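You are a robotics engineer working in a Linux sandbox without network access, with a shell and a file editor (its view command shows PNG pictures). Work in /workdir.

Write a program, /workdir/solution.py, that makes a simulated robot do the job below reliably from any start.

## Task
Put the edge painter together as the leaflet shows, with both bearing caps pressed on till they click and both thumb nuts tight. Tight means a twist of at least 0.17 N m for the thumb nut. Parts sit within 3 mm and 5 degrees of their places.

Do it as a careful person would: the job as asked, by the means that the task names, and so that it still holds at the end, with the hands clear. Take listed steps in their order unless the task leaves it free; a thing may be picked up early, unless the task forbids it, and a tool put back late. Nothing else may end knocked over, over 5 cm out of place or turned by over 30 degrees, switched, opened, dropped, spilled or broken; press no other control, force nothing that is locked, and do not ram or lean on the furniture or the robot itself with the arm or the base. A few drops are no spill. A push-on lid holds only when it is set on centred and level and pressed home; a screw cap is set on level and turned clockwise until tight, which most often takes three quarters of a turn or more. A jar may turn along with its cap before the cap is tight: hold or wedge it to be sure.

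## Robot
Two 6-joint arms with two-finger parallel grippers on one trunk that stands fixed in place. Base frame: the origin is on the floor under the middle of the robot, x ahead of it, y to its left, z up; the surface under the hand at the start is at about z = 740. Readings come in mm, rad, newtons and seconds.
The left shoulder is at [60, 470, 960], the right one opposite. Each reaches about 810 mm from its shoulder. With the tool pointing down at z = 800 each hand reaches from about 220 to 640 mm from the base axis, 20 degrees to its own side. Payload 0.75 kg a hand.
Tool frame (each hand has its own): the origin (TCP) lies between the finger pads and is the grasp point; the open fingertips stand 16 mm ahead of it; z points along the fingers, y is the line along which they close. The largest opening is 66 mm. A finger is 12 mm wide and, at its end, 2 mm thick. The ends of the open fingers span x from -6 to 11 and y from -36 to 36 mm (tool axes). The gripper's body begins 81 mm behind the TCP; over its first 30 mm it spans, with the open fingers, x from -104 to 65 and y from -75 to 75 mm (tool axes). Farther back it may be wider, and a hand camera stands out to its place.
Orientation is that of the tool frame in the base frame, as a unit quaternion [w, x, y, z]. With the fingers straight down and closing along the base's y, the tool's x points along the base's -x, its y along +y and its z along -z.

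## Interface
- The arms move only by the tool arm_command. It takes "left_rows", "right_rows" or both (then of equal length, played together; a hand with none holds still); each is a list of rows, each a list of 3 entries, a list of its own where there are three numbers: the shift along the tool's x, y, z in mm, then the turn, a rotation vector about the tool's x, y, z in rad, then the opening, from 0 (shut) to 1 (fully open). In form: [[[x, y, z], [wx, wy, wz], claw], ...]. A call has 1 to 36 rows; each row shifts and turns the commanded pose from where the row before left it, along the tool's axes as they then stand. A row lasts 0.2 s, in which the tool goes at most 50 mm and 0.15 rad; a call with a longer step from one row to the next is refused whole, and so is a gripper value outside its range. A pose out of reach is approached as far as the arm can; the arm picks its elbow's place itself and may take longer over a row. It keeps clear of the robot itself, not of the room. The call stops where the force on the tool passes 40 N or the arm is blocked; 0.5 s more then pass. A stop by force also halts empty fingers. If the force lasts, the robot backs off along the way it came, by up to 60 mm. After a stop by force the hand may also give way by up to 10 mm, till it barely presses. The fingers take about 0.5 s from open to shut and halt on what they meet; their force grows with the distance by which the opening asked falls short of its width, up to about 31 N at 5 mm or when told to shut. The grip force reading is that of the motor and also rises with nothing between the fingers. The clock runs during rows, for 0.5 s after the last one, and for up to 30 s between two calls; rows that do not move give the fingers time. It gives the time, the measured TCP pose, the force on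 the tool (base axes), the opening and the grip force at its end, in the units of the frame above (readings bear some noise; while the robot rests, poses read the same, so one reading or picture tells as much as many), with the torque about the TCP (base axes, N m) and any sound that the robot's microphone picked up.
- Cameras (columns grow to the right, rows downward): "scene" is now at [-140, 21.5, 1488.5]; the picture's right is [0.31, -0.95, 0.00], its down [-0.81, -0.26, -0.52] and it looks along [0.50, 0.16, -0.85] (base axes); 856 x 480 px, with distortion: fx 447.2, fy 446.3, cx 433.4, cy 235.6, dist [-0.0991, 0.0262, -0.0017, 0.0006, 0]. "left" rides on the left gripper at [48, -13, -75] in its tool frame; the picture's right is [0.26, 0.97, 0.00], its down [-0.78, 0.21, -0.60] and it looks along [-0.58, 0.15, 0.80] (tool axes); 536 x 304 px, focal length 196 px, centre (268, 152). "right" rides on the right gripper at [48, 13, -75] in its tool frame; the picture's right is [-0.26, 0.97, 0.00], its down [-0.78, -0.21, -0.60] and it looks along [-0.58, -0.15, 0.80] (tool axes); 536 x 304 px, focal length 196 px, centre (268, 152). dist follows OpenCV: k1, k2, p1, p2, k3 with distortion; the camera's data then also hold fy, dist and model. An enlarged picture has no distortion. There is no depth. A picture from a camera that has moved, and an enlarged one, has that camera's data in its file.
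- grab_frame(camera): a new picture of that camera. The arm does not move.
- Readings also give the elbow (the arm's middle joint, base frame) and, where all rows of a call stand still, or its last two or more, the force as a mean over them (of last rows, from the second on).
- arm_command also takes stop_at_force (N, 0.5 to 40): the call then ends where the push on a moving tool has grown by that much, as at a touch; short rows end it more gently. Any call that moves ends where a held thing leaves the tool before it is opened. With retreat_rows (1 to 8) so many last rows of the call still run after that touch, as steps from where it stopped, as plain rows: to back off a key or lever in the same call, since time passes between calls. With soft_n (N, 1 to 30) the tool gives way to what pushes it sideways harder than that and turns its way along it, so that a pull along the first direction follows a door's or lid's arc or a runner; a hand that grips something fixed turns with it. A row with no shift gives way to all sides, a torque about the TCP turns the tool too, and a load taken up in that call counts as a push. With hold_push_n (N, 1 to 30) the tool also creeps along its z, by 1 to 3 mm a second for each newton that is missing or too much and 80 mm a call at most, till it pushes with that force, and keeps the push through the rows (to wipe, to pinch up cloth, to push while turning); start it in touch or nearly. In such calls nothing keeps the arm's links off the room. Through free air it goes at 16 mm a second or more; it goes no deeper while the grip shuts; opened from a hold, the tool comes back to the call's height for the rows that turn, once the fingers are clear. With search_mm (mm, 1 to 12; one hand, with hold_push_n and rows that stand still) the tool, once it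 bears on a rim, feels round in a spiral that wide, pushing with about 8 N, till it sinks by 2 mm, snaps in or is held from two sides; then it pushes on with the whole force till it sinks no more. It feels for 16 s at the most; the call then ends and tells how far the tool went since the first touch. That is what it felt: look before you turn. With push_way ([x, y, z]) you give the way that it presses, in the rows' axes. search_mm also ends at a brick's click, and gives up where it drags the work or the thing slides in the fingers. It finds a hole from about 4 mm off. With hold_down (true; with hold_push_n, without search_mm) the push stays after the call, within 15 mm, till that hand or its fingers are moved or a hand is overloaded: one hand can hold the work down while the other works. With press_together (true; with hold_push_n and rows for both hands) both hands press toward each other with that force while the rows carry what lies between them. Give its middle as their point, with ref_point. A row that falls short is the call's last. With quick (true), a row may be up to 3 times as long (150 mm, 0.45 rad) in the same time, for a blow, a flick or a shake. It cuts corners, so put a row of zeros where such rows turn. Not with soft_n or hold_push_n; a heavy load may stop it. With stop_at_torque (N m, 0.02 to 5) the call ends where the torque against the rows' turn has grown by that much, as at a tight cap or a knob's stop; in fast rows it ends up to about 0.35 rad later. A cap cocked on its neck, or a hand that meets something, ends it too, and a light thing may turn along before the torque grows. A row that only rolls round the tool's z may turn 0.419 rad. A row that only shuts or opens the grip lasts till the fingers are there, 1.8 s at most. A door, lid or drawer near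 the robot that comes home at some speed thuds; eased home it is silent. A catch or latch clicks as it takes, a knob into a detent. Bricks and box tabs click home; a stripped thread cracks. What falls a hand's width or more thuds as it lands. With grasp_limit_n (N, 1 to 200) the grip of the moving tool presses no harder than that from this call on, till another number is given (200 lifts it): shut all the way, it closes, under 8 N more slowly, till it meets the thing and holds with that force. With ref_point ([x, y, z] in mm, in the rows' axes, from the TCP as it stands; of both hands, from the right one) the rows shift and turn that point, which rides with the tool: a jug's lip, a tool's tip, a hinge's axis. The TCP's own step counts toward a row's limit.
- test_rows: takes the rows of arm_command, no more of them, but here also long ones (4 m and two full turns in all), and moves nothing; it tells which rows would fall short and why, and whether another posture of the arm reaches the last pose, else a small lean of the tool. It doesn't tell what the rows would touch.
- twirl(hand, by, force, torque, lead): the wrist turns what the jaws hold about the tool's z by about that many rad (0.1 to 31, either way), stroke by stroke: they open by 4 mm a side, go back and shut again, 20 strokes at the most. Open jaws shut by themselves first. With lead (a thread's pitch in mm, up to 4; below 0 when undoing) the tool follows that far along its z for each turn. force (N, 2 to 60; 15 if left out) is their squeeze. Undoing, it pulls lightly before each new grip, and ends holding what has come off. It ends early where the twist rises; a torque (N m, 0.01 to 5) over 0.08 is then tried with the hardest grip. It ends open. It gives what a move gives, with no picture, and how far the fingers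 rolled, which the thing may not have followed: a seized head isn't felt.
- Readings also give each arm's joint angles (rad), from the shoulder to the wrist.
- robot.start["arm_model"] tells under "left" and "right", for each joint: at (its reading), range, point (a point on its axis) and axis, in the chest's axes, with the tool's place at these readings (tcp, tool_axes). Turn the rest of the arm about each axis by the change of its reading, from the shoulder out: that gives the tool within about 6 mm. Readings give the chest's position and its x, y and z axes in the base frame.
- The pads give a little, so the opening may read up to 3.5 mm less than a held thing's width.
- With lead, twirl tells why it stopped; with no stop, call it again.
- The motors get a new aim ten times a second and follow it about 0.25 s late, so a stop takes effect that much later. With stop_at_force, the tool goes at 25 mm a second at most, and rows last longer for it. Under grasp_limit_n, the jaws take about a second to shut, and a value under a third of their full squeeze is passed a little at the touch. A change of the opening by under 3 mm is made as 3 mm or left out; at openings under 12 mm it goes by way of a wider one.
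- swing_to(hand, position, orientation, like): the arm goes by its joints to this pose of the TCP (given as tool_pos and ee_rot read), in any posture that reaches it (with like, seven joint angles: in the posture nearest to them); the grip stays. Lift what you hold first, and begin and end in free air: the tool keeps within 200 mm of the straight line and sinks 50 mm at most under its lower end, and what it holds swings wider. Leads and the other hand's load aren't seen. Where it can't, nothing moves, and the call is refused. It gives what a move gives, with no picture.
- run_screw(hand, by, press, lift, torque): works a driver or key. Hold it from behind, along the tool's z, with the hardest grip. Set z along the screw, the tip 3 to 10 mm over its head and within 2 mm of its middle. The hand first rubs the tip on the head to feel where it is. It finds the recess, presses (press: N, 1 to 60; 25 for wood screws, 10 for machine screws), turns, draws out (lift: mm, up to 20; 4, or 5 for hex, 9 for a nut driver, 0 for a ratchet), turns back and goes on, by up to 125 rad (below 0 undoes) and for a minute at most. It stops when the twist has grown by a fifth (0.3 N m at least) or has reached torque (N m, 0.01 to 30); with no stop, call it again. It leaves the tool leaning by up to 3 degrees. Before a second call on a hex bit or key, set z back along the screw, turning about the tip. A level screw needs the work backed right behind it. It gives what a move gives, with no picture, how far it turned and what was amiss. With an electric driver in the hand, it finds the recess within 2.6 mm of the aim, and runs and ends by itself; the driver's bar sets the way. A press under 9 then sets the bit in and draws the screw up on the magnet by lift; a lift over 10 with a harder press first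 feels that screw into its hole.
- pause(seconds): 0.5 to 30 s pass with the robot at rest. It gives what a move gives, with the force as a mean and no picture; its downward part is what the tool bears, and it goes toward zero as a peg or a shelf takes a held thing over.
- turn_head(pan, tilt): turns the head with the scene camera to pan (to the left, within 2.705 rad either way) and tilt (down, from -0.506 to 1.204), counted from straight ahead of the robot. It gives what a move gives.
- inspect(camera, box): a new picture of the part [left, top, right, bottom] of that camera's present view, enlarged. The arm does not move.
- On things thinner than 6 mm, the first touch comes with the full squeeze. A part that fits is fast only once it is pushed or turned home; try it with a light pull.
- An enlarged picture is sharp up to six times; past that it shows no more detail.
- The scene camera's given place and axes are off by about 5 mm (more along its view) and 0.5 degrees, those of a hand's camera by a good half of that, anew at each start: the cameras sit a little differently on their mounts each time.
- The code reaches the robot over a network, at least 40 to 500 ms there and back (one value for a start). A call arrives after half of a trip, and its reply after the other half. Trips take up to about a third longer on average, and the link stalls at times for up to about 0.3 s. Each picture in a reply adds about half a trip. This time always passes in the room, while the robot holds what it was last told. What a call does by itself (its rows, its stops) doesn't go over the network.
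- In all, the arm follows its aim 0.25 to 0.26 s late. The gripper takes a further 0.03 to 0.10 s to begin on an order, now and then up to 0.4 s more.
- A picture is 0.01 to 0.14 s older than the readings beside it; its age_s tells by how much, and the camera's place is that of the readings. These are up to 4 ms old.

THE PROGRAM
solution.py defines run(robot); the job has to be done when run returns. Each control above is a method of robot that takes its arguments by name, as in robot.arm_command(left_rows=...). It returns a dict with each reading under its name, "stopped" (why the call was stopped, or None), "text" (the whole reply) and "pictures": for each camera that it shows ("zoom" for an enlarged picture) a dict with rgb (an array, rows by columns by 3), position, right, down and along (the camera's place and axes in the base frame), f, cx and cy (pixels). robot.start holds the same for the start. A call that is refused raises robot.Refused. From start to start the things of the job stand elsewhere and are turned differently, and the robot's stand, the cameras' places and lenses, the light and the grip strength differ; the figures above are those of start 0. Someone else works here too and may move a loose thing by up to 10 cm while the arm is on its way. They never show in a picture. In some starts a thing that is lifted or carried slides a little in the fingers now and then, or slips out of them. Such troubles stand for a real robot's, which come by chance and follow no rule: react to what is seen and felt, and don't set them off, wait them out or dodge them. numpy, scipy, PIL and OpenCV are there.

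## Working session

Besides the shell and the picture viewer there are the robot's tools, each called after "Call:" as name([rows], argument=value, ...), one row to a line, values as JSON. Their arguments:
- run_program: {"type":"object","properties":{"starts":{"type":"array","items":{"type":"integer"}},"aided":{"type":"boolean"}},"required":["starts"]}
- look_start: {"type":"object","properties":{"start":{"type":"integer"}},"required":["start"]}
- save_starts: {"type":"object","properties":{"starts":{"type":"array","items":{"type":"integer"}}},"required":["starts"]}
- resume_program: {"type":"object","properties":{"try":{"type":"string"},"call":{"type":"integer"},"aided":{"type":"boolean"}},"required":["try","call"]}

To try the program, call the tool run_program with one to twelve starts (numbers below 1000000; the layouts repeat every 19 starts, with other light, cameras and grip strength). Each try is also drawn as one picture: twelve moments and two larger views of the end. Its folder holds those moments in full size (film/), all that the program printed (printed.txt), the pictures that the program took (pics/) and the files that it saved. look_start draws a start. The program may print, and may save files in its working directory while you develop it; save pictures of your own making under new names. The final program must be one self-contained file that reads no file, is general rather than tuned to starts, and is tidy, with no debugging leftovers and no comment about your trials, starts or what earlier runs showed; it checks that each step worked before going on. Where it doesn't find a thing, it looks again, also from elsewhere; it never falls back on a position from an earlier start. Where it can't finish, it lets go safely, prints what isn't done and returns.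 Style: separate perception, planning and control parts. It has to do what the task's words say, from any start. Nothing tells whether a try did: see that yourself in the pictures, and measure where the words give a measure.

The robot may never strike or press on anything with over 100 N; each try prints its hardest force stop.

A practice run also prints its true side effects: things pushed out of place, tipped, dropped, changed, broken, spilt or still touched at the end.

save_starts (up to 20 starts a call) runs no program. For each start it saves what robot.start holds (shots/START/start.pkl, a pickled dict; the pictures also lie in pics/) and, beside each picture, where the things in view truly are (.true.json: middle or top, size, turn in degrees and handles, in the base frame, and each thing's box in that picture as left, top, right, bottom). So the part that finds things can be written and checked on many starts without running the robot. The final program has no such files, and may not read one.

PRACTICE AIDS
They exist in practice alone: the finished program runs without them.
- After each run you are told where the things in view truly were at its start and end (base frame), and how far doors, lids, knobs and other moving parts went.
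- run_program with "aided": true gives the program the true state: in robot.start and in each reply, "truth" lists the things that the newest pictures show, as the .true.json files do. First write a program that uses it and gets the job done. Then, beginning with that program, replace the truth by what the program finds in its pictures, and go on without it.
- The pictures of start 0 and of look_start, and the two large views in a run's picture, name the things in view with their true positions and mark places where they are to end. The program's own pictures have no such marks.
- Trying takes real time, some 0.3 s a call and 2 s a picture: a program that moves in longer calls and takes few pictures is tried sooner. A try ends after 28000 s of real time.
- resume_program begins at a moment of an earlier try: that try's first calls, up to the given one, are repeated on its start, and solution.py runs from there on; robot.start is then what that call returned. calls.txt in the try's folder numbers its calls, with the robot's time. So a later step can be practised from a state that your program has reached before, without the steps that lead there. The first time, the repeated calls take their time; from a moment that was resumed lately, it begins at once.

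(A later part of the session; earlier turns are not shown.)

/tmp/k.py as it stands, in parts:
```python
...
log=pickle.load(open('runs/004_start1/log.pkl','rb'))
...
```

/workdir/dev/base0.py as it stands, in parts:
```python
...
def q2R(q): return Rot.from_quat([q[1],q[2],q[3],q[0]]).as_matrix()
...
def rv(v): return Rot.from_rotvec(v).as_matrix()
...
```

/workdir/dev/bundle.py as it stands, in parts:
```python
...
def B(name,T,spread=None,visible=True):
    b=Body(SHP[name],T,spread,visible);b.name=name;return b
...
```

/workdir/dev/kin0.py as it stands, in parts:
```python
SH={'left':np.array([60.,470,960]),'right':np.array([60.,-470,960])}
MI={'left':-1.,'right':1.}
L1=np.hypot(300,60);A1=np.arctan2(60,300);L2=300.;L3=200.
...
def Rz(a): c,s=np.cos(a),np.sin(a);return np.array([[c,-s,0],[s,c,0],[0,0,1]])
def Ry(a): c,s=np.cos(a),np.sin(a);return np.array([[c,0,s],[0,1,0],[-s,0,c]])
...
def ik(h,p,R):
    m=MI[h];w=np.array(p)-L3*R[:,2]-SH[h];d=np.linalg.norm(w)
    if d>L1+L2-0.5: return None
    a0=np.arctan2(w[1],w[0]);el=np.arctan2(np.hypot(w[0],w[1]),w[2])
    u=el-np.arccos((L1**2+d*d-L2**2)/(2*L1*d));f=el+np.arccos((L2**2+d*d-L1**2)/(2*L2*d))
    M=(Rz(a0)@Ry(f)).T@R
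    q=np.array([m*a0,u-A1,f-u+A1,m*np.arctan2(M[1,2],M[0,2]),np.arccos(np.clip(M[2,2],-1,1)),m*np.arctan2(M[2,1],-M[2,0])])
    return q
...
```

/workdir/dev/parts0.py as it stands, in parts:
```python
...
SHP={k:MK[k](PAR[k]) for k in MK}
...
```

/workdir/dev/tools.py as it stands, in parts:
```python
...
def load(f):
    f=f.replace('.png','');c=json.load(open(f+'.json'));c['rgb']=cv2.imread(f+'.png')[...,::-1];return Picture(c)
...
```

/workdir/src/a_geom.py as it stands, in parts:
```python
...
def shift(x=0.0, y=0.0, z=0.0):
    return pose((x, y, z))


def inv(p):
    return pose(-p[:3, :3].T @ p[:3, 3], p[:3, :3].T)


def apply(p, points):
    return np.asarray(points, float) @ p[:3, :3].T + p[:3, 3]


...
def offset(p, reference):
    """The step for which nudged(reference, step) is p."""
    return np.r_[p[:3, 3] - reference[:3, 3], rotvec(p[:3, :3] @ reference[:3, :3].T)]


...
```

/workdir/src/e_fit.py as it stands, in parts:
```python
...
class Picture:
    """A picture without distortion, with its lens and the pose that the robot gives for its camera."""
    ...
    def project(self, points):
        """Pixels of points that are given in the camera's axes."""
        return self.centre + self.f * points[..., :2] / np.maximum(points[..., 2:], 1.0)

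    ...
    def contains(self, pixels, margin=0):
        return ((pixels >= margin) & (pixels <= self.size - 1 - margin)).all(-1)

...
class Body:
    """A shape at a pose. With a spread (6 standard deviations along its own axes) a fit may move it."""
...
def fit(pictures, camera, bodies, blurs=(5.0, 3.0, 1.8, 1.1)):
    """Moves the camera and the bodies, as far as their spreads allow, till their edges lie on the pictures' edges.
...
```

Call:
run_program(starts=[29,30,31,32,33,34,35,36,37], aided=true)

```text
start 29: the program ran to its end; ended at 6 s after 8 calls; force stops 0; side effects: none; picture: runs/010_start29/film.png
truly, at the start (base frame, mm): edge painter frame middle [515.0, 9.0, 772.0], turned 16.0 degrees; paint trough middle [443.0, 175.0, 751.0], turned -28.0 degrees; paint roller middle [289.0, 130.0, 764.0], turned -98.0 degrees; paint wiper middle [312.0, -109.0, 751.0], turned 130.0 degrees; guide deck middle [477.0, -131.0, 748.0], turned -15.0 degrees; bearing cap middle [331.0, 55.0, 745.0], turned -32.0 degrees; bearing cap middle [282.0, -189.0, 745.0], turned -32.0 degrees; thumb nut middle [504.0, -243.0, 747.0], turned 131.0 degrees; thumb nut middle [373.0, -34.0, 747.0], turned -72.0 degrees; roller cradle middle [289.0, 130.0, 754.0], turned -98.0 degrees; case lid middle [440.0, -400.0, 767.0], turned 0.0 degrees; knurled handle nut middle [315.0, 360.0, 748.0], turned -90.0 degrees; knurled handle nut middle [370.0, 360.0, 748.0], turned -90.0 degrees
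truly, at the end (base frame, mm): edge painter frame middle [515.0, 9.0, 772.0], turned 16.0 degrees; paint trough middle [443.0, 175.0, 751.0], turned -28.0 degrees; paint roller middle [289.0, 130.0, 764.0], turned -98.0 degrees; paint wiper middle [312.0, -109.0, 751.0], turned 130.0 degrees; guide deck middle [477.0, -131.0, 748.0], turned -15.0 degrees; bearing cap middle [331.0, 55.0, 745.0], turned -32.0 degrees; bearing cap middle [282.0, -189.0, 745.0], turned -32.0 degrees; thumb nut middle [504.0, -243.0, 747.0], turned 131.0 degrees; thumb nut middle [373.0, -34.0, 747.0], turned -72.0 degrees; rivet cap middle [315.0, 473.0, 745.0], turned -90.0 degrees; rivet cap middle [370.0, 473.0, 745.0], turned -90.0 degrees; rivet cap middle [315.0, 421.0, 745.0], turned -90.0 degrees; rivet cap middle [370.0, 421.0, 745.0], turned -90.0 degrees; rivet cap middle [315.0, 525.0, 745.0], turned -90.0 degrees; rivet cap middle [370.0, 525.0, 745.0], turned -90.0 degrees; case lid middle [440.0, -400.0, 767.0], turned 0.0 degrees

start 30: the program ran to its end; ended at 5 s after 8 calls; force stops 0; side effects: none; picture: runs/010_start30/film.png
truly, at the start (base frame, mm): edge painter frame middle [549.0, 158.0, 772.0], turned -81.0 degrees; paint trough middle [573.0, 302.0, 751.0], turned 65.0 degrees; paint roller middle [432.0, 162.0, 764.0], turned -96.0 degrees; paint wiper middle [559.0, 25.0, 751.0], turned 176.0 degrees; guide deck middle [401.0, -48.0, 748.0], turned 4.0 degrees; bearing cap middle [415.0, 84.0, 745.0], turned -115.0 degrees; bearing cap middle [334.0, 251.0, 745.0], turned -141.0 degrees; thumb nut middle [493.0, -177.0, 747.0], turned -160.0 degrees; thumb nut middle [333.0, -130.0, 747.0], turned 44.0 degrees;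 roller cradle middle [432.0, 162.0, 754.0], turned -96.0 degrees; case lid middle [440.0, -350.0, 767.0], turned 0.0 degrees; knurled handle nut middle [370.0, 410.0, 748.0], turned -90.0 degrees; knurled handle nut middle [315.0, 410.0, 748.0], turned -90.0 degrees; oval turn lock middle [445.0, 395.0, 749.0], turned -90.0 degrees; edge painter leaflet middle [724.0, -6.0, 873.0], turned -88.0 degrees; rivet cap middle [370.0, 471.0, 745.0], turned -90.0 degrees
truly, at the end (base frame, mm): edge painter frame middle [549.0, 158.0, 772.0], turned -81.0 degrees; paint trough middle [573.0, 302.0, 751.0], turned 65.0 degrees; paint roller middle [432.0, 162.0, 764.0], turned -96.0 degrees; paint wiper middle [559.0, 25.0, 751.0], turned 176.0 degrees; guide deck middle [401.0, -48.0, 748.0], turned 4.0 degrees; bearing cap middle [415.0, 84.0, 745.0], turned -115.0 degrees; bearing cap middle [334.0, 251.0, 745.0], turned -141.0 degrees; thumb nut middle [493.0, -177.0, 747.0], turned -160.0 degrees; thumb nut middle [333.0, -130.0, 747.0], turned 44.0 degrees; rivet cap middle [315.0, 471.0, 745.0], turned -90.0 degrees; rivet cap middle [370.0, 471.0, 745.0], turned -90.0 degrees; knurled handle nut middle [315.0, 410.0, 748.0], turned -90.0 degrees; knurled handle nut middle [370.0, 410.0, 748.0], turned -90.0 degrees; rivet cap middle [315.0, 523.0, 745.0], turned -90.0 degrees; rivet cap middle [370.0, 523.0, 745.0], turned -90.0 degrees; short divider middle [322.0, -590.0, 762.0], turned -90.0 degrees

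start 31: the program ran to its end; ended at 7 s after 8 calls; force stops 0; side effects: none; picture: runs/010_start31/film.png
truly, at the start (base frame, mm): edge painter frame middle [399.0, 100.0, 772.0], turned -96.0 degrees; paint trough middle [512.0, 227.0, 751.0], turned 41.0 degrees; paint roller middle [282.0, 171.0, 764.0], turned -95.0 degrees; paint wiper middle [535.0, 336.0, 751.0], turned 10.0 degrees; guide deck middle [450.0, -184.0, 748.0], turned 158.0 degrees; bearing cap middle [485.0, 7.0, 745.0], turned 76.0 degrees; bearing cap middle [379.0, -13.0, 745.0], turned 14.0 degrees; thumb nut middle [295.0, -127.0, 747.0], turned 117.0 degrees; thumb nut middle [523.0, 74.0, 747.0], turned -128.0 degrees; roller cradle middle [282.0, 171.0, 754.0], turned -95.0 degrees; oval turn lock middle [395.0, 395.0, 749.0], turned -90.0 degrees; knurled handle nut middle [320.0, 410.0, 748.0], turned -90.0 degrees; knurled handle nut middle [265.0, 410.0, 748.0], turned -90.0 degrees; name card frame middle [480.0, 400.0, 744.0], turned -90.0 degrees; edge painter leaflet middle [684.0, 125.0, 873.0], turned -89.0 degrees; rivet cap middle [320.0, 471.0, 745.0], turned -90.0 degrees
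truly, at the end (base frame, mm): edge painter frame middle [399.0, 100.0, 772.0], turned -96.0 degrees; paint trough middle [512.0, 227.0, 751.0], turned 41.0 degrees; paint roller middle [282.0, 171.0, 764.0], turned -95.0 degrees; paint wiper middle [535.0, 336.0, 751.0], turned 10.0 degrees; guide deck middle [450.0, -184.0, 748.0], turned 158.0 degrees; bearing cap middle [485.0, 7.0, 745.0], turned 76.0 degrees; bearing cap middle [379.0, -13.0, 745.0], turned 14.0 degrees; thumb nut middle [295.0, -127.0, 747.0], turned 117.0 degrees; thumb nut middle [523.0, 74.0, 747.0], turned -128.0 degrees; rivet cap middle [320.0, 471.0, 745.0], turned -90.0 degrees; knurled handle nut middle [320.0, 410.0, 748.0], turned -90.0 degrees; strap keeper middle [385.0, 475.0, 744.0], turned -90.0 degrees; rivet cap middle [320.0, 523.0, 745.0], turned -90.0 degrees; long divider middle [336.0, -590.0, 762.0], turned -90.0 degrees; short divider middle [304.0, -590.0, 762.0], turned -90.0 degrees; rivet cap middle [265.0, 471.0, 745.0], turned -90.0 degrees

start 32: the program ran to its end; ended at 5 s after 8 calls; force stops 0; side effects: none; picture: runs/010_start32/film.png
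truly, at the start (base frame, mm): edge painter frame middle [518.0, 57.0, 772.0], turned -174.0 degrees; paint trough middle [354.0, -5.0, 751.0], turned -143.0 degrees; paint roller middle [458.0, 185.0, 764.0], turned -111.0 degrees; paint wiper middle [459.0, 323.0, 751.0], turned -102.0 degrees; guide deck middle [550.0, -88.0, 748.0], turned -15.0 degrees; bearing cap middle [525.0, -213.0, 745.0], turned -82.0 degrees; bearing cap middle [360.0, 149.0, 745.0], turned -124.0 degrees; thumb nut middle [420.0, -64.0, 747.0], turned -161.0 degrees; thumb nut middle [382.0, -148.0, 747.0], turned 126.0 degrees; roller cradle middle [458.0, 184.0, 754.0], turned -111.0 degrees; knurled handle nut middle [315.0, 410.0, 748.0], turned -90.0 degrees; knurled handle nut middle [370.0, 410.0, 748.0], turned -90.0 degrees; oval turn lock middle [445.0, 395.0, 749.0], turned -90.0 degrees; case lid middle [440.0, -350.0, 767.0], turned 0.0 degrees; rivet cap middle [315.0, 471.0, 745.0], turned -90.0 degrees; rivet cap middle [370.0, 471.0, 745.0], turned -90.0 degrees
truly, at the end (base frame, mm): edge painter frame middle [518.0, 57.0, 772.0], turned -174.0 degrees; paint trough middle [354.0, -5.0, 751.0], turned -143.0 degrees; paint roller middle [458.0, 185.0, 764.0], turned -111.0 degrees; paint wiper middle [459.0, 323.0, 751.0], turned -102.0 degrees; guide deck middle [550.0, -88.0, 748.0], turned -15.0 degrees; bearing cap middle [525.0, -213.0, 745.0], turned -82.0 degrees; bearing cap middle [360.0, 149.0, 745.0], turned -124.0 degrees; thumb nut middle [420.0, -64.0, 747.0], turned -161.0 degrees; thumb nut middle [382.0, -148.0, 747.0], turned 126.0 degrees; rivet cap middle [315.0, 471.0, 745.0], turned -90.0 degrees; rivet cap middle [370.0, 471.0, 745.0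], turned -90.0 degrees; knurled handle nut middle [315.0, 410.0, 748.0], turned -90.0 degrees; knurled handle nut middle [370.0, 410.0, 748.0], turned -90.0 degrees; short divider middle [322.0, -590.0, 762.0], turned -90.0 degrees; rivet cap middle [315.0, 523.0, 745.0], turned -90.0 degrees; short divider middle [354.0, -590.0, 762.0], turned -90.0 degrees

start 33: the program ran to its end; ended at 7 s after 8 calls; force stops 0; side effects: none; picture: runs/010_start33/film.png
truly, at the start (base frame, mm): edge painter frame middle [480.0, 20.0, 772.0], turned -90.0 degrees; paint trough middle [557.0, 152.0, 751.0], turned -86.0 degrees; paint roller middle [446.0, 175.0, 764.0], turned -87.0 degrees; paint wiper middle [555.0, 52.0, 751.0], turned 161.0 degrees; guide deck middle [481.0, -225.0, 748.0], turned -100.0 degrees; bearing cap middle [332.0, 37.0, 745.0], turned -55.0 degrees; bearing cap middle [347.0, -150.0, 745.0], turned -35.0 degrees; thumb nut middle [376.0, 35.0, 747.0], turned 68.0 degrees; thumb nut middle [369.0, -62.0, 747.0], turned -178.0 degrees; roller cradle middle [446.0, 174.0, 754.0], turned -87.0 degrees; case lid middle [440.0, -400.0, 767.0], turned 0.0 degrees; knurled handle nut middle [315.0, 360.0, 748.0], turned -90.0 degrees; knurled handle nut middle [370.0, 360.0, 748.0], turned -90.0 degrees; oval turn lock middle [445.0, 345.0, 749.0], turned -90.0 degrees; name card frame middle [530.0, 350.0, 744.0], turned -90.0 degrees; edge painter leaflet middle [723.0, 55.0, 873.0], turned -95.0 degrees
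truly, at the end (base frame, mm): edge painter frame middle [480.0, 20.0, 772.0], turned -90.0 degrees; paint trough middle [557.0, 152.0, 751.0], turned -86.0 degrees; paint roller middle [446.0, 175.0, 764.0], turned -87.0 degrees; paint wiper middle [555.0, 52.0, 751.0], turned 161.0 degrees; guide deck middle [481.0, -225.0, 748.0], turned -100.0 degrees; bearing cap middle [332.0, 37.0, 745.0], turned -55.0 degrees; bearing cap middle [347.0, -150.0, 745.0], turned -35.0 degrees; thumb nut middle [376.0, 35.0, 747.0], turned 68.0 degrees; thumb nut middle [369.0, -62.0, 747.0], turned -178.0 degrees; rivet cap middle [315.0, 473.0, 745.0], turned -90.0 degrees; rivet cap middle [370.0, 473.0, 745.0], turned -90.0 degrees; rivet cap middle [315.0, 421.0, 745.0], turned -90.0 degrees; rivet cap middle [370.0, 421.0, 745.0], turned -90.0 degrees; rivet cap middle [315.0, 525.0, 745.0], turned -90.0 degrees; rivet cap middle [370.0, 525.0, 745.0], turned -90.0 degrees; case lid middle [440.0, -400.0, 767.0], turned 0.0 degrees

start 34: the program ran to its end; ended at 5 s after 8 calls; force stops 0; side effects: none; picture: runs/010_start34/film.png
truly, at the start (base frame, mm): edge painter frame middle [469.0, 10.0, 772.0], turned 102.0 degrees; paint trough middle [613.0, 170.0, 751.0], turned -100.0 degrees; paint roller middle [404.0, 163.0, 764.0], turned -102.0 degrees; paint wiper middle [328.0, 80.0, 751.0], turned 110.0 degrees; guide deck middle [479.0, -154.0, 748.0], turned 6.0 degrees; bearing cap middle [610.0, 34.0, 745.0], turned 68.0 degrees; bearing cap middle [481.0, 230.0, 745.0], turned -42.0 degrees; thumb nut middle [366.0, -127.0, 747.0], turned -1.0 degrees; thumb nut middle [490.0, -251.0, 747.0], turned 25.0 degrees; roller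 cradle middle [404.0, 162.0, 754.0], turned -102.0 degrees; case lid middle [490.0, -400.0, 767.0], turned 0.0 degrees; knurled handle nut middle [365.0, 360.0, 748.0], turned -90.0 degrees; knurled handle nut middle [420.0, 360.0, 748.0], turned -90.0 degrees; oval turn lock middle [495.0, 345.0, 749.0], turned -90.0 degrees; rivet cap middle [365.0, 421.0, 745.0], turned -90.0 degrees; rivet cap middle [420.0, 421.0, 745.0], turned -90.0 degrees
truly, at the end (base frame, mm): edge painter frame middle [469.0, 10.0, 772.0], turned 102.0 degrees; paint trough middle [613.0, 170.0, 751.0], turned -100.0 degrees; paint roller middle [404.0, 163.0, 764.0], turned -102.0 degrees; paint wiper middle [328.0, 80.0, 751.0], turned 110.0 degrees; guide deck middle [479.0, -154.0, 748.0], turned 6.0 degrees; bearing cap middle [610.0, 34.0, 745.0], turned 68.0 degrees; bearing cap middle [481.0, 230.0, 745.0], turned -42.0 degrees; thumb nut middle [366.0, -127.0, 747.0], turned -1.0 degrees; thumb nut middle [490.0, -251.0, 747.0], turned 25.0 degrees; rivet cap middle [365.0, 473.0, 745.0], turned -90.0 degrees; rivet cap middle [365.0, 421.0, 745.0], turned -90.0 degrees; rivet cap middle [365.0, 525.0, 745.0], turned -90.0 degrees; rivet cap middle [420.0, 473.0, 745.0], turned -90.0 degrees; rivet cap middle [420.0, 421.0, 745.0], turned -90.0 degrees; rivet cap middle [420.0, 525.0, 745.0], turned -90.0 degrees; knurled handle nut middle [365.0, 360.0, 748.0], turned -90.0 degrees

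start 35: the program ran to its end; ended at 6 s after 8 calls; force stops 0; side effects: none; picture: runs/010_start35/film.png
truly, at the start (base frame, mm): edge painter frame middle [423.0, 136.0, 772.0], turned -87.0 degrees; paint trough middle [316.0, 179.0, 751.0], turned -20.0 degrees; paint roller middle [282.0, 273.0, 764.0], turned -65.0 degrees; paint wiper middle [474.0, 360.0, 751.0], turned 124.0 degrees; guide deck middle [519.0, -78.0, 748.0], turned -85.0 degrees; bearing cap middle [343.0, -10.0, 745.0], turned 152.0 degrees; bearing cap middle [400.0, -172.0, 745.0], turned -21.0 degrees; thumb nut middle [526.0, 88.0, 747.0], turned -46.0 degrees; thumb nut middle [372.0, -81.0, 747.0], turned -78.0 degrees; roller cradle middle [282.0, 273.0, 754.0], turned -65.0 degrees; case lid middle [390.0, -300.0, 767.0], turned 0.0 degrees; oval turn lock middle [395.0, 445.0, 749.0], turned -90.0 degrees; knurled handle nut middle [320.0, 460.0, 748.0], turned -90.0 degrees; knurled handle nut middle [265.0, 460.0, 748.0], turned -90.0 degrees; name card frame middle [480.0, 450.0, 744.0], turned -90.0 degrees; edge painter leaflet middle [714.0, 128.0, 873.0], turned -100.0 degrees
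truly, at the end (base frame, mm): edge painter frame middle [423.0, 136.0, 772.0], turned -87.0 degrees; paint trough middle [316.0, 179.0, 751.0], turned -20.0 degrees; paint roller middle [282.0, 273.0, 764.0], turned -65.0 degrees; paint wiper middle [474.0, 360.0, 751.0], turned 124.0 degrees; guide deck middle [519.0, -78.0, 748.0], turned -85.0 degrees; bearing cap middle [343.0, -10.0, 745.0], turned 152.0 degrees; bearing cap middle [400.0, -172.0, 745.0], turned -21.0 degrees; thumb nut middle [526.0, 88.0, 747.0], turned -46.0 degrees; thumb nut middle [372.0, -81.0, 747.0], turned -78.0 degrees; long divider middle [336.0, -540.0, 762.0], turned -90.0 degrees; short divider middle [304.0, -540.0, 762.0], turned -90.0 degrees; knurled handle nut middle [320.0, 460.0, 748.0], turned -90.0 degrees; short divider middle [272.0, -540.0, 762.0], turned -90.0 degrees; knurled handle nut middle [265.0, 460.0, 748.0], turned -90.0 degrees; rivet cap middle [320.0, 521.0, 745.0], turned -90.0 degrees; short divider middle [240.0, -540.0, 762.0], turned -90.0 degrees

start 36: the program ran to its end; ended at 7 s after 8 calls; force stops 0; side effects: none; picture: runs/010_start36/film.png
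truly, at the start (base frame, mm): edge painter frame middle [503.0, 55.0, 772.0], turned -79.0 degrees; paint trough middle [515.0, 365.0, 751.0], turned 2.0 degrees; paint roller middle [559.0, 236.0, 764.0], turned -123.0 degrees; paint wiper middle [449.0, 178.0, 751.0], turned 149.0 degrees; guide deck middle [573.0, -121.0, 748.0], turned 3.0 degrees; bearing cap middle [333.0, 245.0, 745.0], turned 66.0 degrees; bearing cap middle [344.0, -97.0, 745.0], turned -39.0 degrees; thumb nut middle [400.0, 160.0, 747.0], turned 32.0 degrees; thumb nut middle [464.0, -98.0, 747.0], turned 44.0 degrees; case lid middle [490.0, -300.0, 767.0], turned 0.0 degrees; roller cradle middle [559.0, 236.0, 754.0], turned -123.0 degrees; knurled handle nut middle [365.0, 460.0, 748.0], turned -90.0 degrees; knurled handle nut middle [420.0, 460.0, 748.0], turned -90.0 degrees; oval turn lock middle [495.0, 445.0, 749.0], turned -90.0 degrees
truly, at the end (base frame, mm): edge painter frame middle [503.0, 55.0, 772.0], turned -79.0 degrees; paint trough middle [515.0, 365.0, 751.0], turned 2.0 degrees; paint roller middle [559.0, 236.0, 764.0], turned -123.0 degrees; paint wiper middle [449.0, 178.0, 751.0], turned 149.0 degrees; guide deck middle [573.0, -121.0, 748.0], turned 3.0 degrees; bearing cap middle [333.0, 245.0, 745.0], turned 66.0 degrees; bearing cap middle [344.0, -97.0, 745.0], turned -39.0 degrees; thumb nut middle [400.0, 160.0, 747.0], turned 32.0 degrees; thumb nut middle [464.0, -98.0, 747.0], turned 44.0 degrees; short divider middle [340.0, -540.0, 762.0], turned -90.0 degrees; short divider middle [372.0, -540.0, 762.0], turned -90.0 degrees; knurled handle nut middle [365.0, 460.0, 748.0], turned -90.0 degrees; short divider middle [404.0, -540.0, 762.0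], turned -90.0 degrees; rivet cap middle [365.0, 521.0, 745.0], turned -90.0 degrees; knurled handle nut middle [420.0, 460.0, 748.0], turned -90.0 degrees; long divider middle [436.0, -540.0, 762.0], turned -90.0 degrees

start 37: the program ran to its end; ended at 7 s after 8 calls; force stops 0; side effects: none; picture: runs/010_start37/film.png
truly, at the start (base frame, mm): edge painter frame middle [480.0, 20.0, 772.0], turned -90.0 degrees; paint trough middle [565.0, 61.0, 751.0], turned 104.0 degrees; paint roller middle [371.0, 94.0, 764.0], turned -111.0 degrees; paint wiper middle [278.0, -224.0, 751.0], turned -5.0 degrees; guide deck middle [522.0, -214.0, 748.0], turned 80.0 degrees; bearing cap middle [332.0, 24.0, 745.0], turned -175.0 degrees; bearing cap middle [454.0, 195.0, 745.0], turned -85.0 degrees; thumb nut middle [521.0, 191.0, 747.0], turned -135.0 degrees; thumb nut middle [332.0, -133.0, 747.0], turned 69.0 degrees; roller cradle middle [371.0, 94.0, 754.0], turned -111.0 degrees; knurled handle nut middle [315.0, 360.0, 748.0], turned -90.0 degrees; knurled handle nut middle [370.0, 360.0, 748.0], turned -90.0 degrees; case lid middle [440.0, -400.0, 767.0], turned 0.0 degrees; oval turn lock middle [445.0, 345.0, 749.0], turned -90.0 degrees; rivet cap middle [315.0, 421.0, 745.0], turned -90.0 degrees; rivet cap middle [370.0, 421.0, 745.0], turned -90.0 degrees
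truly, at the end (base frame, mm): edge painter frame middle [480.0, 20.0, 772.0], turned -90.0 degrees; paint trough middle [565.0, 61.0, 751.0], turned 104.0 degrees; paint roller middle [371.0, 94.0, 764.0], turned -111.0 degrees; paint wiper middle [278.0, -224.0, 751.0], turned -5.0 degrees; guide deck middle [522.0, -214.0, 748.0], turned 80.0 degrees; bearing cap middle [332.0, 24.0, 745.0], turned -175.0 degrees; bearing cap middle [454.0, 195.0, 745.0], turned -85.0 degrees; thumb nut middle [521.0, 191.0, 747.0], turned -135.0 degrees; thumb nut middle [332.0, -133.0, 747.0], turned 69.0 degrees; rivet cap middle [315.0, 473.0, 745.0], turned -90.0 degrees; rivet cap middle [370.0, 473.0, 745.0], turned -90.0 degrees; rivet cap middle [315.0, 421.0, 745.0], turned -90.0 degrees; rivet cap middle [315.0, 525.0, 745.0], turned -90.0 degrees; rivet cap middle [370.0, 421.0, 745.0], turned -90.0 degrees; rivet cap middle [370.0, 525.0, 745.0], turned -90.0 degrees; case lid middle [440.0, -400.0, 767.0], turned 0.0 degrees
```

```bash
cd /workdir; mkdir -p data; for d in runs/009_* runs/010_*; do cp $d/survey.pkl data/survey${d##*start}.pkl; done; python3 - <<'EOF'
import json,numpy as np,pickle,cv2
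np.set_printoptions(suppress=True,precision=0,linewidth=220)
ims=[]
for i in range(19,38):
    S=pickle.load(open(f'data/survey{i}.pkl','rb'));T=S['truth'];T=T['things'] if isinstance(T,dict) else T
    T=T+json.load(open(f'shots/{i-19}/pics/000_scene.true.json'))['things'][9:]
    d={}
    for t in T: d.setdefault(t['name'],[]).append(t)
    m=np.max([t['centre'][:2] for t in d['knurled handle nut']],0)+[75,-340]
    lf=d.get('edge painter leaflet',[None])[0]
    s=' '.join('%s(%d,%d)'%(t['name'].split()[-1][:3],*(np.array(t['centre'][:2])-m)) for t in T[:9])
    print(i,m,s,lf and (np.array(lf['centre'][:2])-m,lf['yaw']))
    if i in (19,23,28,33): 
        t=[x['rgb'] for x in S['tiles']];ims.append(cv2.resize(np.vstack([np.hstack(t[:2]),np.hstack(t[2:])])[...,::-1],None,fx=.5,fy=.5,interpolation=cv2.INTER_AREA))
print([(x['f'],x['cx'],x['cy'],x['rgb'].shape,x['right'],x['along']) for x in S['tiles']],S['full']['along'],S['full']['f'])
cv2.imwrite('v/a.png',np.vstack([np.hstack(ims[:2]),np.hstack(ims[2:])]))
EOF
```

```text
19 [395.  70.] fra(19,19) tro(45,237) rol(-41,203) wip(-108,46) dec(61,-160) cap(49,-303) cap(-160,48) nut(112,-76) nut(-48,-256) None
20 [395. 120.] fra(5,-25) tro(103,125) rol(7,111) wip(-168,16) dec(32,-216) cap(100,59) cap(18,216) nut(-99,121) nut(-149,-234) (array([271., -68.]), -89.0)
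21 [495.  20.] fra(-43,50) tro(120,-10) rol(-14,164) wip(-107,-45) dec(43,-240) cap(153,96) cap(0,-71) nut(-67,-129) nut(-50,-202) None
22 [395.  70.] fra(23,24) tro(103,165) rol(-111,165) wip(-126,-167) dec(37,-246) cap(-108,21) cap(-53,-280) nut(61,-123) nut(-72,-143) (array([287., -17.]), -100.0)
23 [395. -80.] fra(-35,-73) tro(63,45) rol(-101,158) wip(-60,-172) dec(119,-214) cap(-171,15) cap(16,139) nut(131,-85) nut(90,141) (array([308., -15.]), -98.0)
24 [395.  20.] fra(25,-9) tro(-80,169) rol(50,168) wip(145,134) dec(-1,-167) cap(-148,122) cap(153,-91) nut(-21,75) nut(-136,38) (array([282.,  65.]), -90.0)
25 [395.  20.] fra(38,-4) tro(149,217) rol(12,161) wip(119,146) dec(-35,-229) cap(-134,-139) cap(151,-26) nut(83,-148) nut(-169,-63) (array([ 305., -102.]), -97.0)
26 [395.  20.] fra(-16,-1) tro(12,206) rol(-100,136) wip(94,146) dec(45,-253) cap(132,-67) cap(95,-115) nut(-40,-313) nut(-106,-144) None
27 [395.  70.] fra(10,-7) tro(114,-83) rol(-107,128) wip(-101,12) dec(59,-240) cap(-5,182) cap(104,160) nut(-163,-39) nut(-159,-276) (array([289.,  12.]), -88.0)
28 [495.  20.] fra(35,0) tro(116,57) rol(65,147) wip(135,-109) dec(-5,-189) cap(-152,-128) cap(-160,-220) nut(-141,-21) nut(-68,53) None
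29 [445.  20.] fra(70,-11) tro(-2,155) rol(-156,110) wip(-133,-129) dec(32,-151) cap(-114,35) cap(-163,-209) nut(59,-263) nut(-72,-54) None
30 [445.  70.] fra(104,88) tro(128,232) rol(-13,92) wip(114,-45) dec(-44,-118) cap(-30,14) cap(-111,181) nut(48,-247) nut(-112,-200) None
31 [395.  70.] fra(4,30) tro(117,157) rol(-113,101) wip(140,266) dec(55,-254) cap(90,-63) cap(-16,-83) nut(-100,-197) nut(128,4) (array([289.,  55.]), -89.0)
32 [445.  70.] fra(73,-13) tro(-91,-75) rol(13,115) wip(14,253) dec(105,-158) cap(80,-283) cap(-85,79) nut(-25,-134) nut(-63,-218) None
33 [445.  20.] fra(35,0) tro(112,132) rol(1,155) wip(110,32) dec(36,-245) cap(-113,17) cap(-98,-170) nut(-69,15) nut(-76,-82) None
34 [495.  20.] fra(-26,-10) tro(118,150) rol(-91,143) wip(-167,60) dec(-16,-174) cap(115,14) cap(-14,210) nut(-129,-147) nut(-5,-271) None
35 [395. 120.] fra(28,16) tro(-79,59) rol(-113,153) wip(79,240) dec(124,-198) cap(-52,-130) cap(5,-292) nut(131,-32) nut(-23,-201) (array([319.,   8.]), -100.0)
36 [495. 120.] fra(8,-65) tro(20,245) rol(64,116) wip(-46,58) dec(78,-241) cap(-162,125) cap(-151,-217) nut(-95,40) nut(-31,-218) None
37 [445.  20.] fra(35,0) tro(120,41) rol(-74,74) wip(-167,-244) dec(77,-234) cap(-113,4) cap(9,175) nut(76,171) nut(-113,-153) None
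[(1343.6, 841.0, 269.0, (479, 856, 3), array([ 0., -1.,  0.]), array([ 1.,  0., -1.])), (1347.7, 37.8, 269.0, (479, 856, 3), array([ 0., -1.,  0.]), array([ 1.,  0., -1.])), (1298.7, 833.9, -123.0, (479, 856, 3), array([ 0., -1.,  0.]), array([ 1.,  0., -1.])), (1304.9, 44.0, -123.6, (479, 856, 3), array([ 0., -1.,  0.]), array([ 1.,  0., -1.]))] [ 1.  0. -1.] 417.6
```

View /workdir/v/a.png

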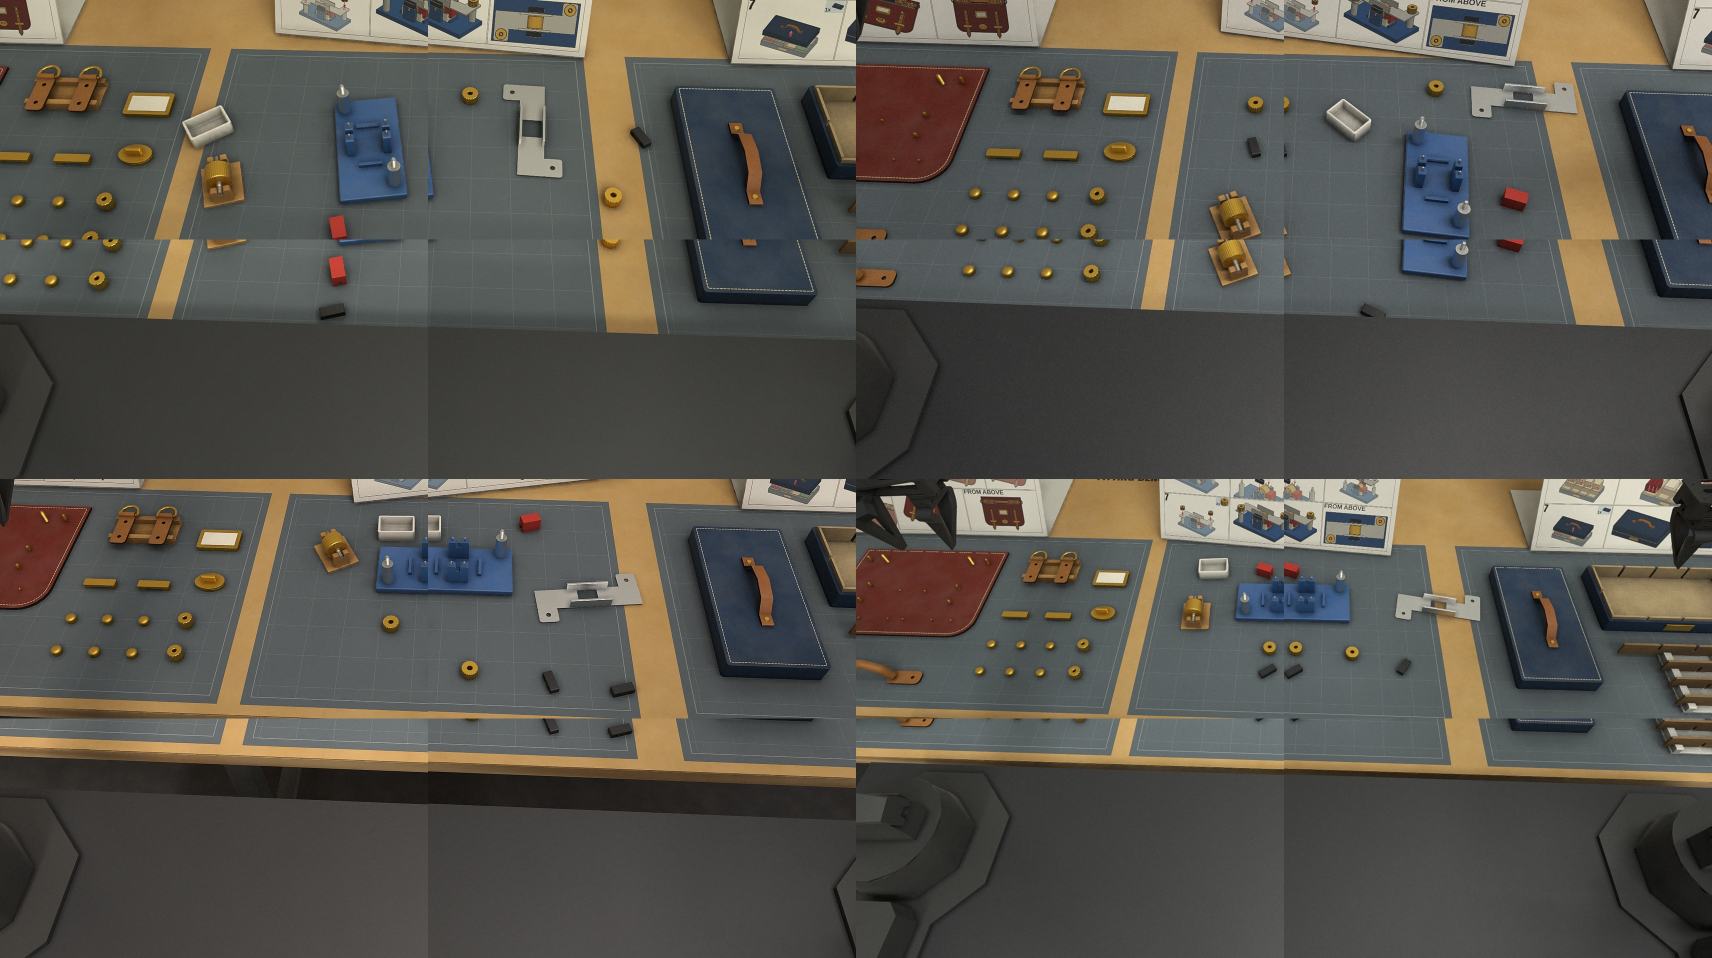

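```bash
cd /workdir; cat > dev/t11.py <<'EOF'
import glob
def torques(h,q):
    m=MI[h];B=Rz(m*q[0]);F=B@Ry(q[1]+q[2]);W=F@Rz(m*q[3]);R=W@Ry(q[4])
    e=SH[h]+L1*(B@Ry(q[1]+A1))[:,2];w=e+L2*F[:,2];g=w+100*R[:,2]
    ms=[(0.8,(SH[h]+e)/2),(0.8,(e+w)/2),(0.9,g)]
    out=[0]
    for ax,o,k in ((B[:,1],SH[h],0),(B[:,1],e,1),(m*F[:,2],w,2),(W[:,1],w,2)):
        out.append(sum(np.cross(c-o,[0,0,-9.8e-3*mm])@ax for mm,c in ms[k:]))
    return np.array(out+[0])
D=[]
for f in sorted(glob.glob('runs/*/log.pkl')):
    cmd={};prev={}
    for n,name,k,r in pickle.load(open(f,'rb')):
        moved=[]
        if name=='swing_to': cmd[k['hand']]=(np.array(k['position']),q2R(k['orientation']));moved=[k['hand']]
        if name=='arm_command':
            for h in ('left','right'):
                if h+'_rows' in k and h in cmd:
                    p,R=cmd[h]
                    for s,w,c in k[h+'_rows']: p=p+R@s;R=R@rv(w)
                    cmd[h]=(p,R);moved.append(h)
        for h in moved:
            q=np.array(r[h+'_joint angles'])[[0,1,3,4,5,6]];qc=ik(h,*cmd[h])
            if qc is not None and h in prev and np.abs(q-qc).max()<0.1: D.append(np.r_[q-qc,q-prev[h],torques(h,q),h=='left',int(f[5:8]),np.hypot(*(cmd[h][0]-SH[h])[:2])])
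            prev[h]=q
D=np.array(D);print(D.shape)
for j in range(6):
    for sg in (1,-1):
        m=sg*D[:,6+j]>0.02;t=D[m,12+j];e=D[m,j]*1000
        print('joint',j,sg,m.sum(),'mean %.1f sd %.1f'%(e.mean(),e.std()),end=' ')
        if j in (1,2):
            o=np.argsort(t);print(' '.join('%.1f:%d'%(a,b) for a,b in zip(t[o],e[o])) if len(o)<45 else ' '.join('%.1f:%d'%(a,b) for a,b in zip(t[o][::2],e[o][::2])),end='')
        elif j in (3,4): print(np.polyfit(t,e,1),end='')
        print()
EOF
./r.sh dev/base0.py dev/kin0.py dev/t11.py
cat > dev/t12.py <<'EOF'
S=pickle.load(open('data/survey28.pkl','rb'));T=shift(495,20,740)
pics=[Picture(t) for t in S['tiles']]
cam=Body(None,pics[0].camera,[8,8,8,.01,.01,.01]);b=[Body(SHP['mat'],T)]
fit(pics,cam,b,(12,8,5,3,2,1));print(offset(cam.pose,cam.prior)*[1,1,1,57,57,57],b[0].support)
xs=np.arange(-260,260,0.5);ys=np.arange(-600,600,0.5);G=apply(T,np.stack(list(np.meshgrid(xs,ys,indexing='ij'))+[np.zeros((len(xs),len(ys)))],-1))
out=np.zeros(G.shape[:2]+(3,),'f4')
for p in pics:
    uv=p.project(apply(inv(cam.pose),G));ok=p.contains(uv,1);out[ok]=cv2.remap(p.rgb,uv.astype('f4'),None,cv2.INTER_CUBIC)[ok]
g=out.mean(2);hp=(g-cv2.GaussianBlur(g,(0,0),3))
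from scipy.signal import find_peaks
for name,m in (('L',(ys>285)&(ys<500)),('C',abs(ys)<220),('R',(ys<-305)&(ys>-420))):
    p=np.median(hp[:,m],1) if name!='R' else np.percentile(hp[:,m],55,1);print(name,xs[find_peaks(p,height=0.8,distance=6)[0]])
p=np.median(hp[(xs>-185)&(xs<-60)],0);print(ys[find_peaks(p,height=0.6,distance=6)[0]])
r=out[...,0]-out[...,2];p=np.median(r[(xs>-150)&(xs<150)],0);print('edges',ys[find_peaks(abs(np.gradient(p)),height=8,distance=6)[0]])
for m in ((ys>285)&(ys<500),(ys<-305)&(ys>-420),abs(ys)<220): p=np.median(r[:,m],1);print('edges x',xs[find_peaks(abs(np.gradient(p)),height=5,distance=6)[0]])
cv2.imwrite('v/a.png',cv2.resize(np.clip(out[::-1,::-1,::-1]*1.3,0,255).astype('u1'),None,fx=.6,fy=.6,interpolation=cv2.INTER_AREA))
EOF
./r.sh src/a_geom.py src/c_shape.py src/e_fit.py dev/tools.py dev/parts0.py dev/bundle.py dev/t12.py
```

```text
(397, 21)
joint 0 1 39 mean -3.3 sd 1.5 
joint 0 -1 31 mean 2.9 sd 1.8 
joint 1 1 63 mean 5.9 sd 6.4 4.3:2 5.2:8 5.3:1 5.4:5 5.5:6 5.9:-32 6.0:4 6.1:9 6.2:4 6.3:11 6.6:1 6.6:4 6.7:4 6.8:5 6.9:4 7.0:1 7.1:2 7.2:10 7.3:3 7.6:7 7.7:6 8.0:8 8.1:10 8.1:3 8.2:11 8.2:11 8.2:5 8.5:1 8.6:13 8.8:13 9.4:9 9.5:10
joint 1 -1 65 mean 39.9 sd 5.0 4.0:30 4.1:30 4.4:34 4.8:34 4.8:32 4.9:34 4.9:32 5.0:36 5.1:34 5.6:36 5.7:34 5.8:37 5.9:34 5.9:38 6.1:42 6.4:39 6.5:39 6.5:39 6.6:38 6.7:41 6.8:44 7.0:44 7.0:40 7.2:44 7.3:41 7.5:45 7.7:46 7.9:45 7.9:43 8.0:47 8.2:49 8.7:48 9.5:42
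joint 2 1 82 mean -3.3 sd 5.1 2.4:-10 2.6:-7 2.6:-2 2.7:0 2.7:-7 2.8:-20 2.9:-5 2.9:-6 2.9:-4 3.0:-15 3.1:-8 3.1:-7 3.2:-10 3.2:-1 3.2:-9 3.2:-5 3.3:-11 3.3:-4 3.3:-1 3.3:0 3.3:-2 3.4:0 3.4:-3 3.5:-5 3.5:-2 3.5:-2 3.5:-4 3.5:1 3.5:-8 3.5:-4 3.6:-1 3.6:-1 3.6:0 3.6:10 3.6:5 3.6:-3 3.6:8 3.7:0 3.7:0 3.8:-3 3.8:-6
joint 2 -1 73 mean 13.0 sd 3.9 2.9:19 3.1:14 3.1:10 3.2:12 3.2:14 3.2:12 3.2:13 3.3:14 3.3:15 3.3:12 3.3:12 3.3:12 3.4:9 3.4:15 3.4:11 3.4:13 3.5:11 3.5:13 3.5:13 3.5:10 3.5:13 3.5:16 3.5:13 3.6:15 3.6:11 3.6:9 3.6:-5 3.6:18 3.6:9 3.6:11 3.7:12 3.7:4 3.7:13 3.7:7 3.7:13 3.8:14 3.8:12
joint 3 1 35 mean -2.8 sd 2.1 [ 3.41 -2.82]
joint 3 -1 33 mean 4.0 sd 3.3 [7.6  3.16]
joint 4 1 77 mean -6.0 sd 4.0 [-2.54 -6.22]
joint 4 -1 83 mean 4.0 sd 7.6 [-0.14  3.98]
joint 5 1 62 mean -5.7 sd 3.9 
joint 5 -1 53 mean 2.4 sd 3.7 
[ 1.95  4.63 -1.1   0.05 -0.29  0.23] 0.7570301172403135
L [-228.5 -214.5 -200.5 -188.  -170.  -120.   -70.   -20.   -16.5  -11.5   -7.5    3.    30.    73.5   80.    89.    95.   104.5  110.5  119.   130.   180.   188.   197.   201.   223. ]
C [-229.  -214.5 -200.5 -188.  -170.  -120.   -70.   -19.5   -7.5    3.5   30.    80.   130.   180.5  184.5  188.   197.   201. ]
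R [-229.  -223.  -214.5 -200.5 -188.  -170.  -132.  -126.  -120.  -112.  -107.5  -70.   -19.5   30.    80.   130.   145.5  151.   180.5  185.   188.   191.5  197.   201.   257. ]
[-520.5 -505.5 -499.5 -470.5 -420.  -372.  -367.  -353.  -347.  -320.  -312.  -299.5 -240.5 -228.  -180.  -130.   -80.   -30.    20.    37.5   70.   120.   170.   220.   228.   241.   269.5  282.5
  310.   360.5  410.   460.5  510.   560.5]
edges [-500.5 -371.  -300.  -240.   240.   270.   558.5]
edges x [-229.5 -215.5 -200.   -12.    -4.5    3.5   76.5   93.5  105.5  111.5  200.   227.5]
edges x [-229.5 -215.  -200.   200. ]
edges x [-229.5 -215.  -200.   200.   223.5  243.5]
```

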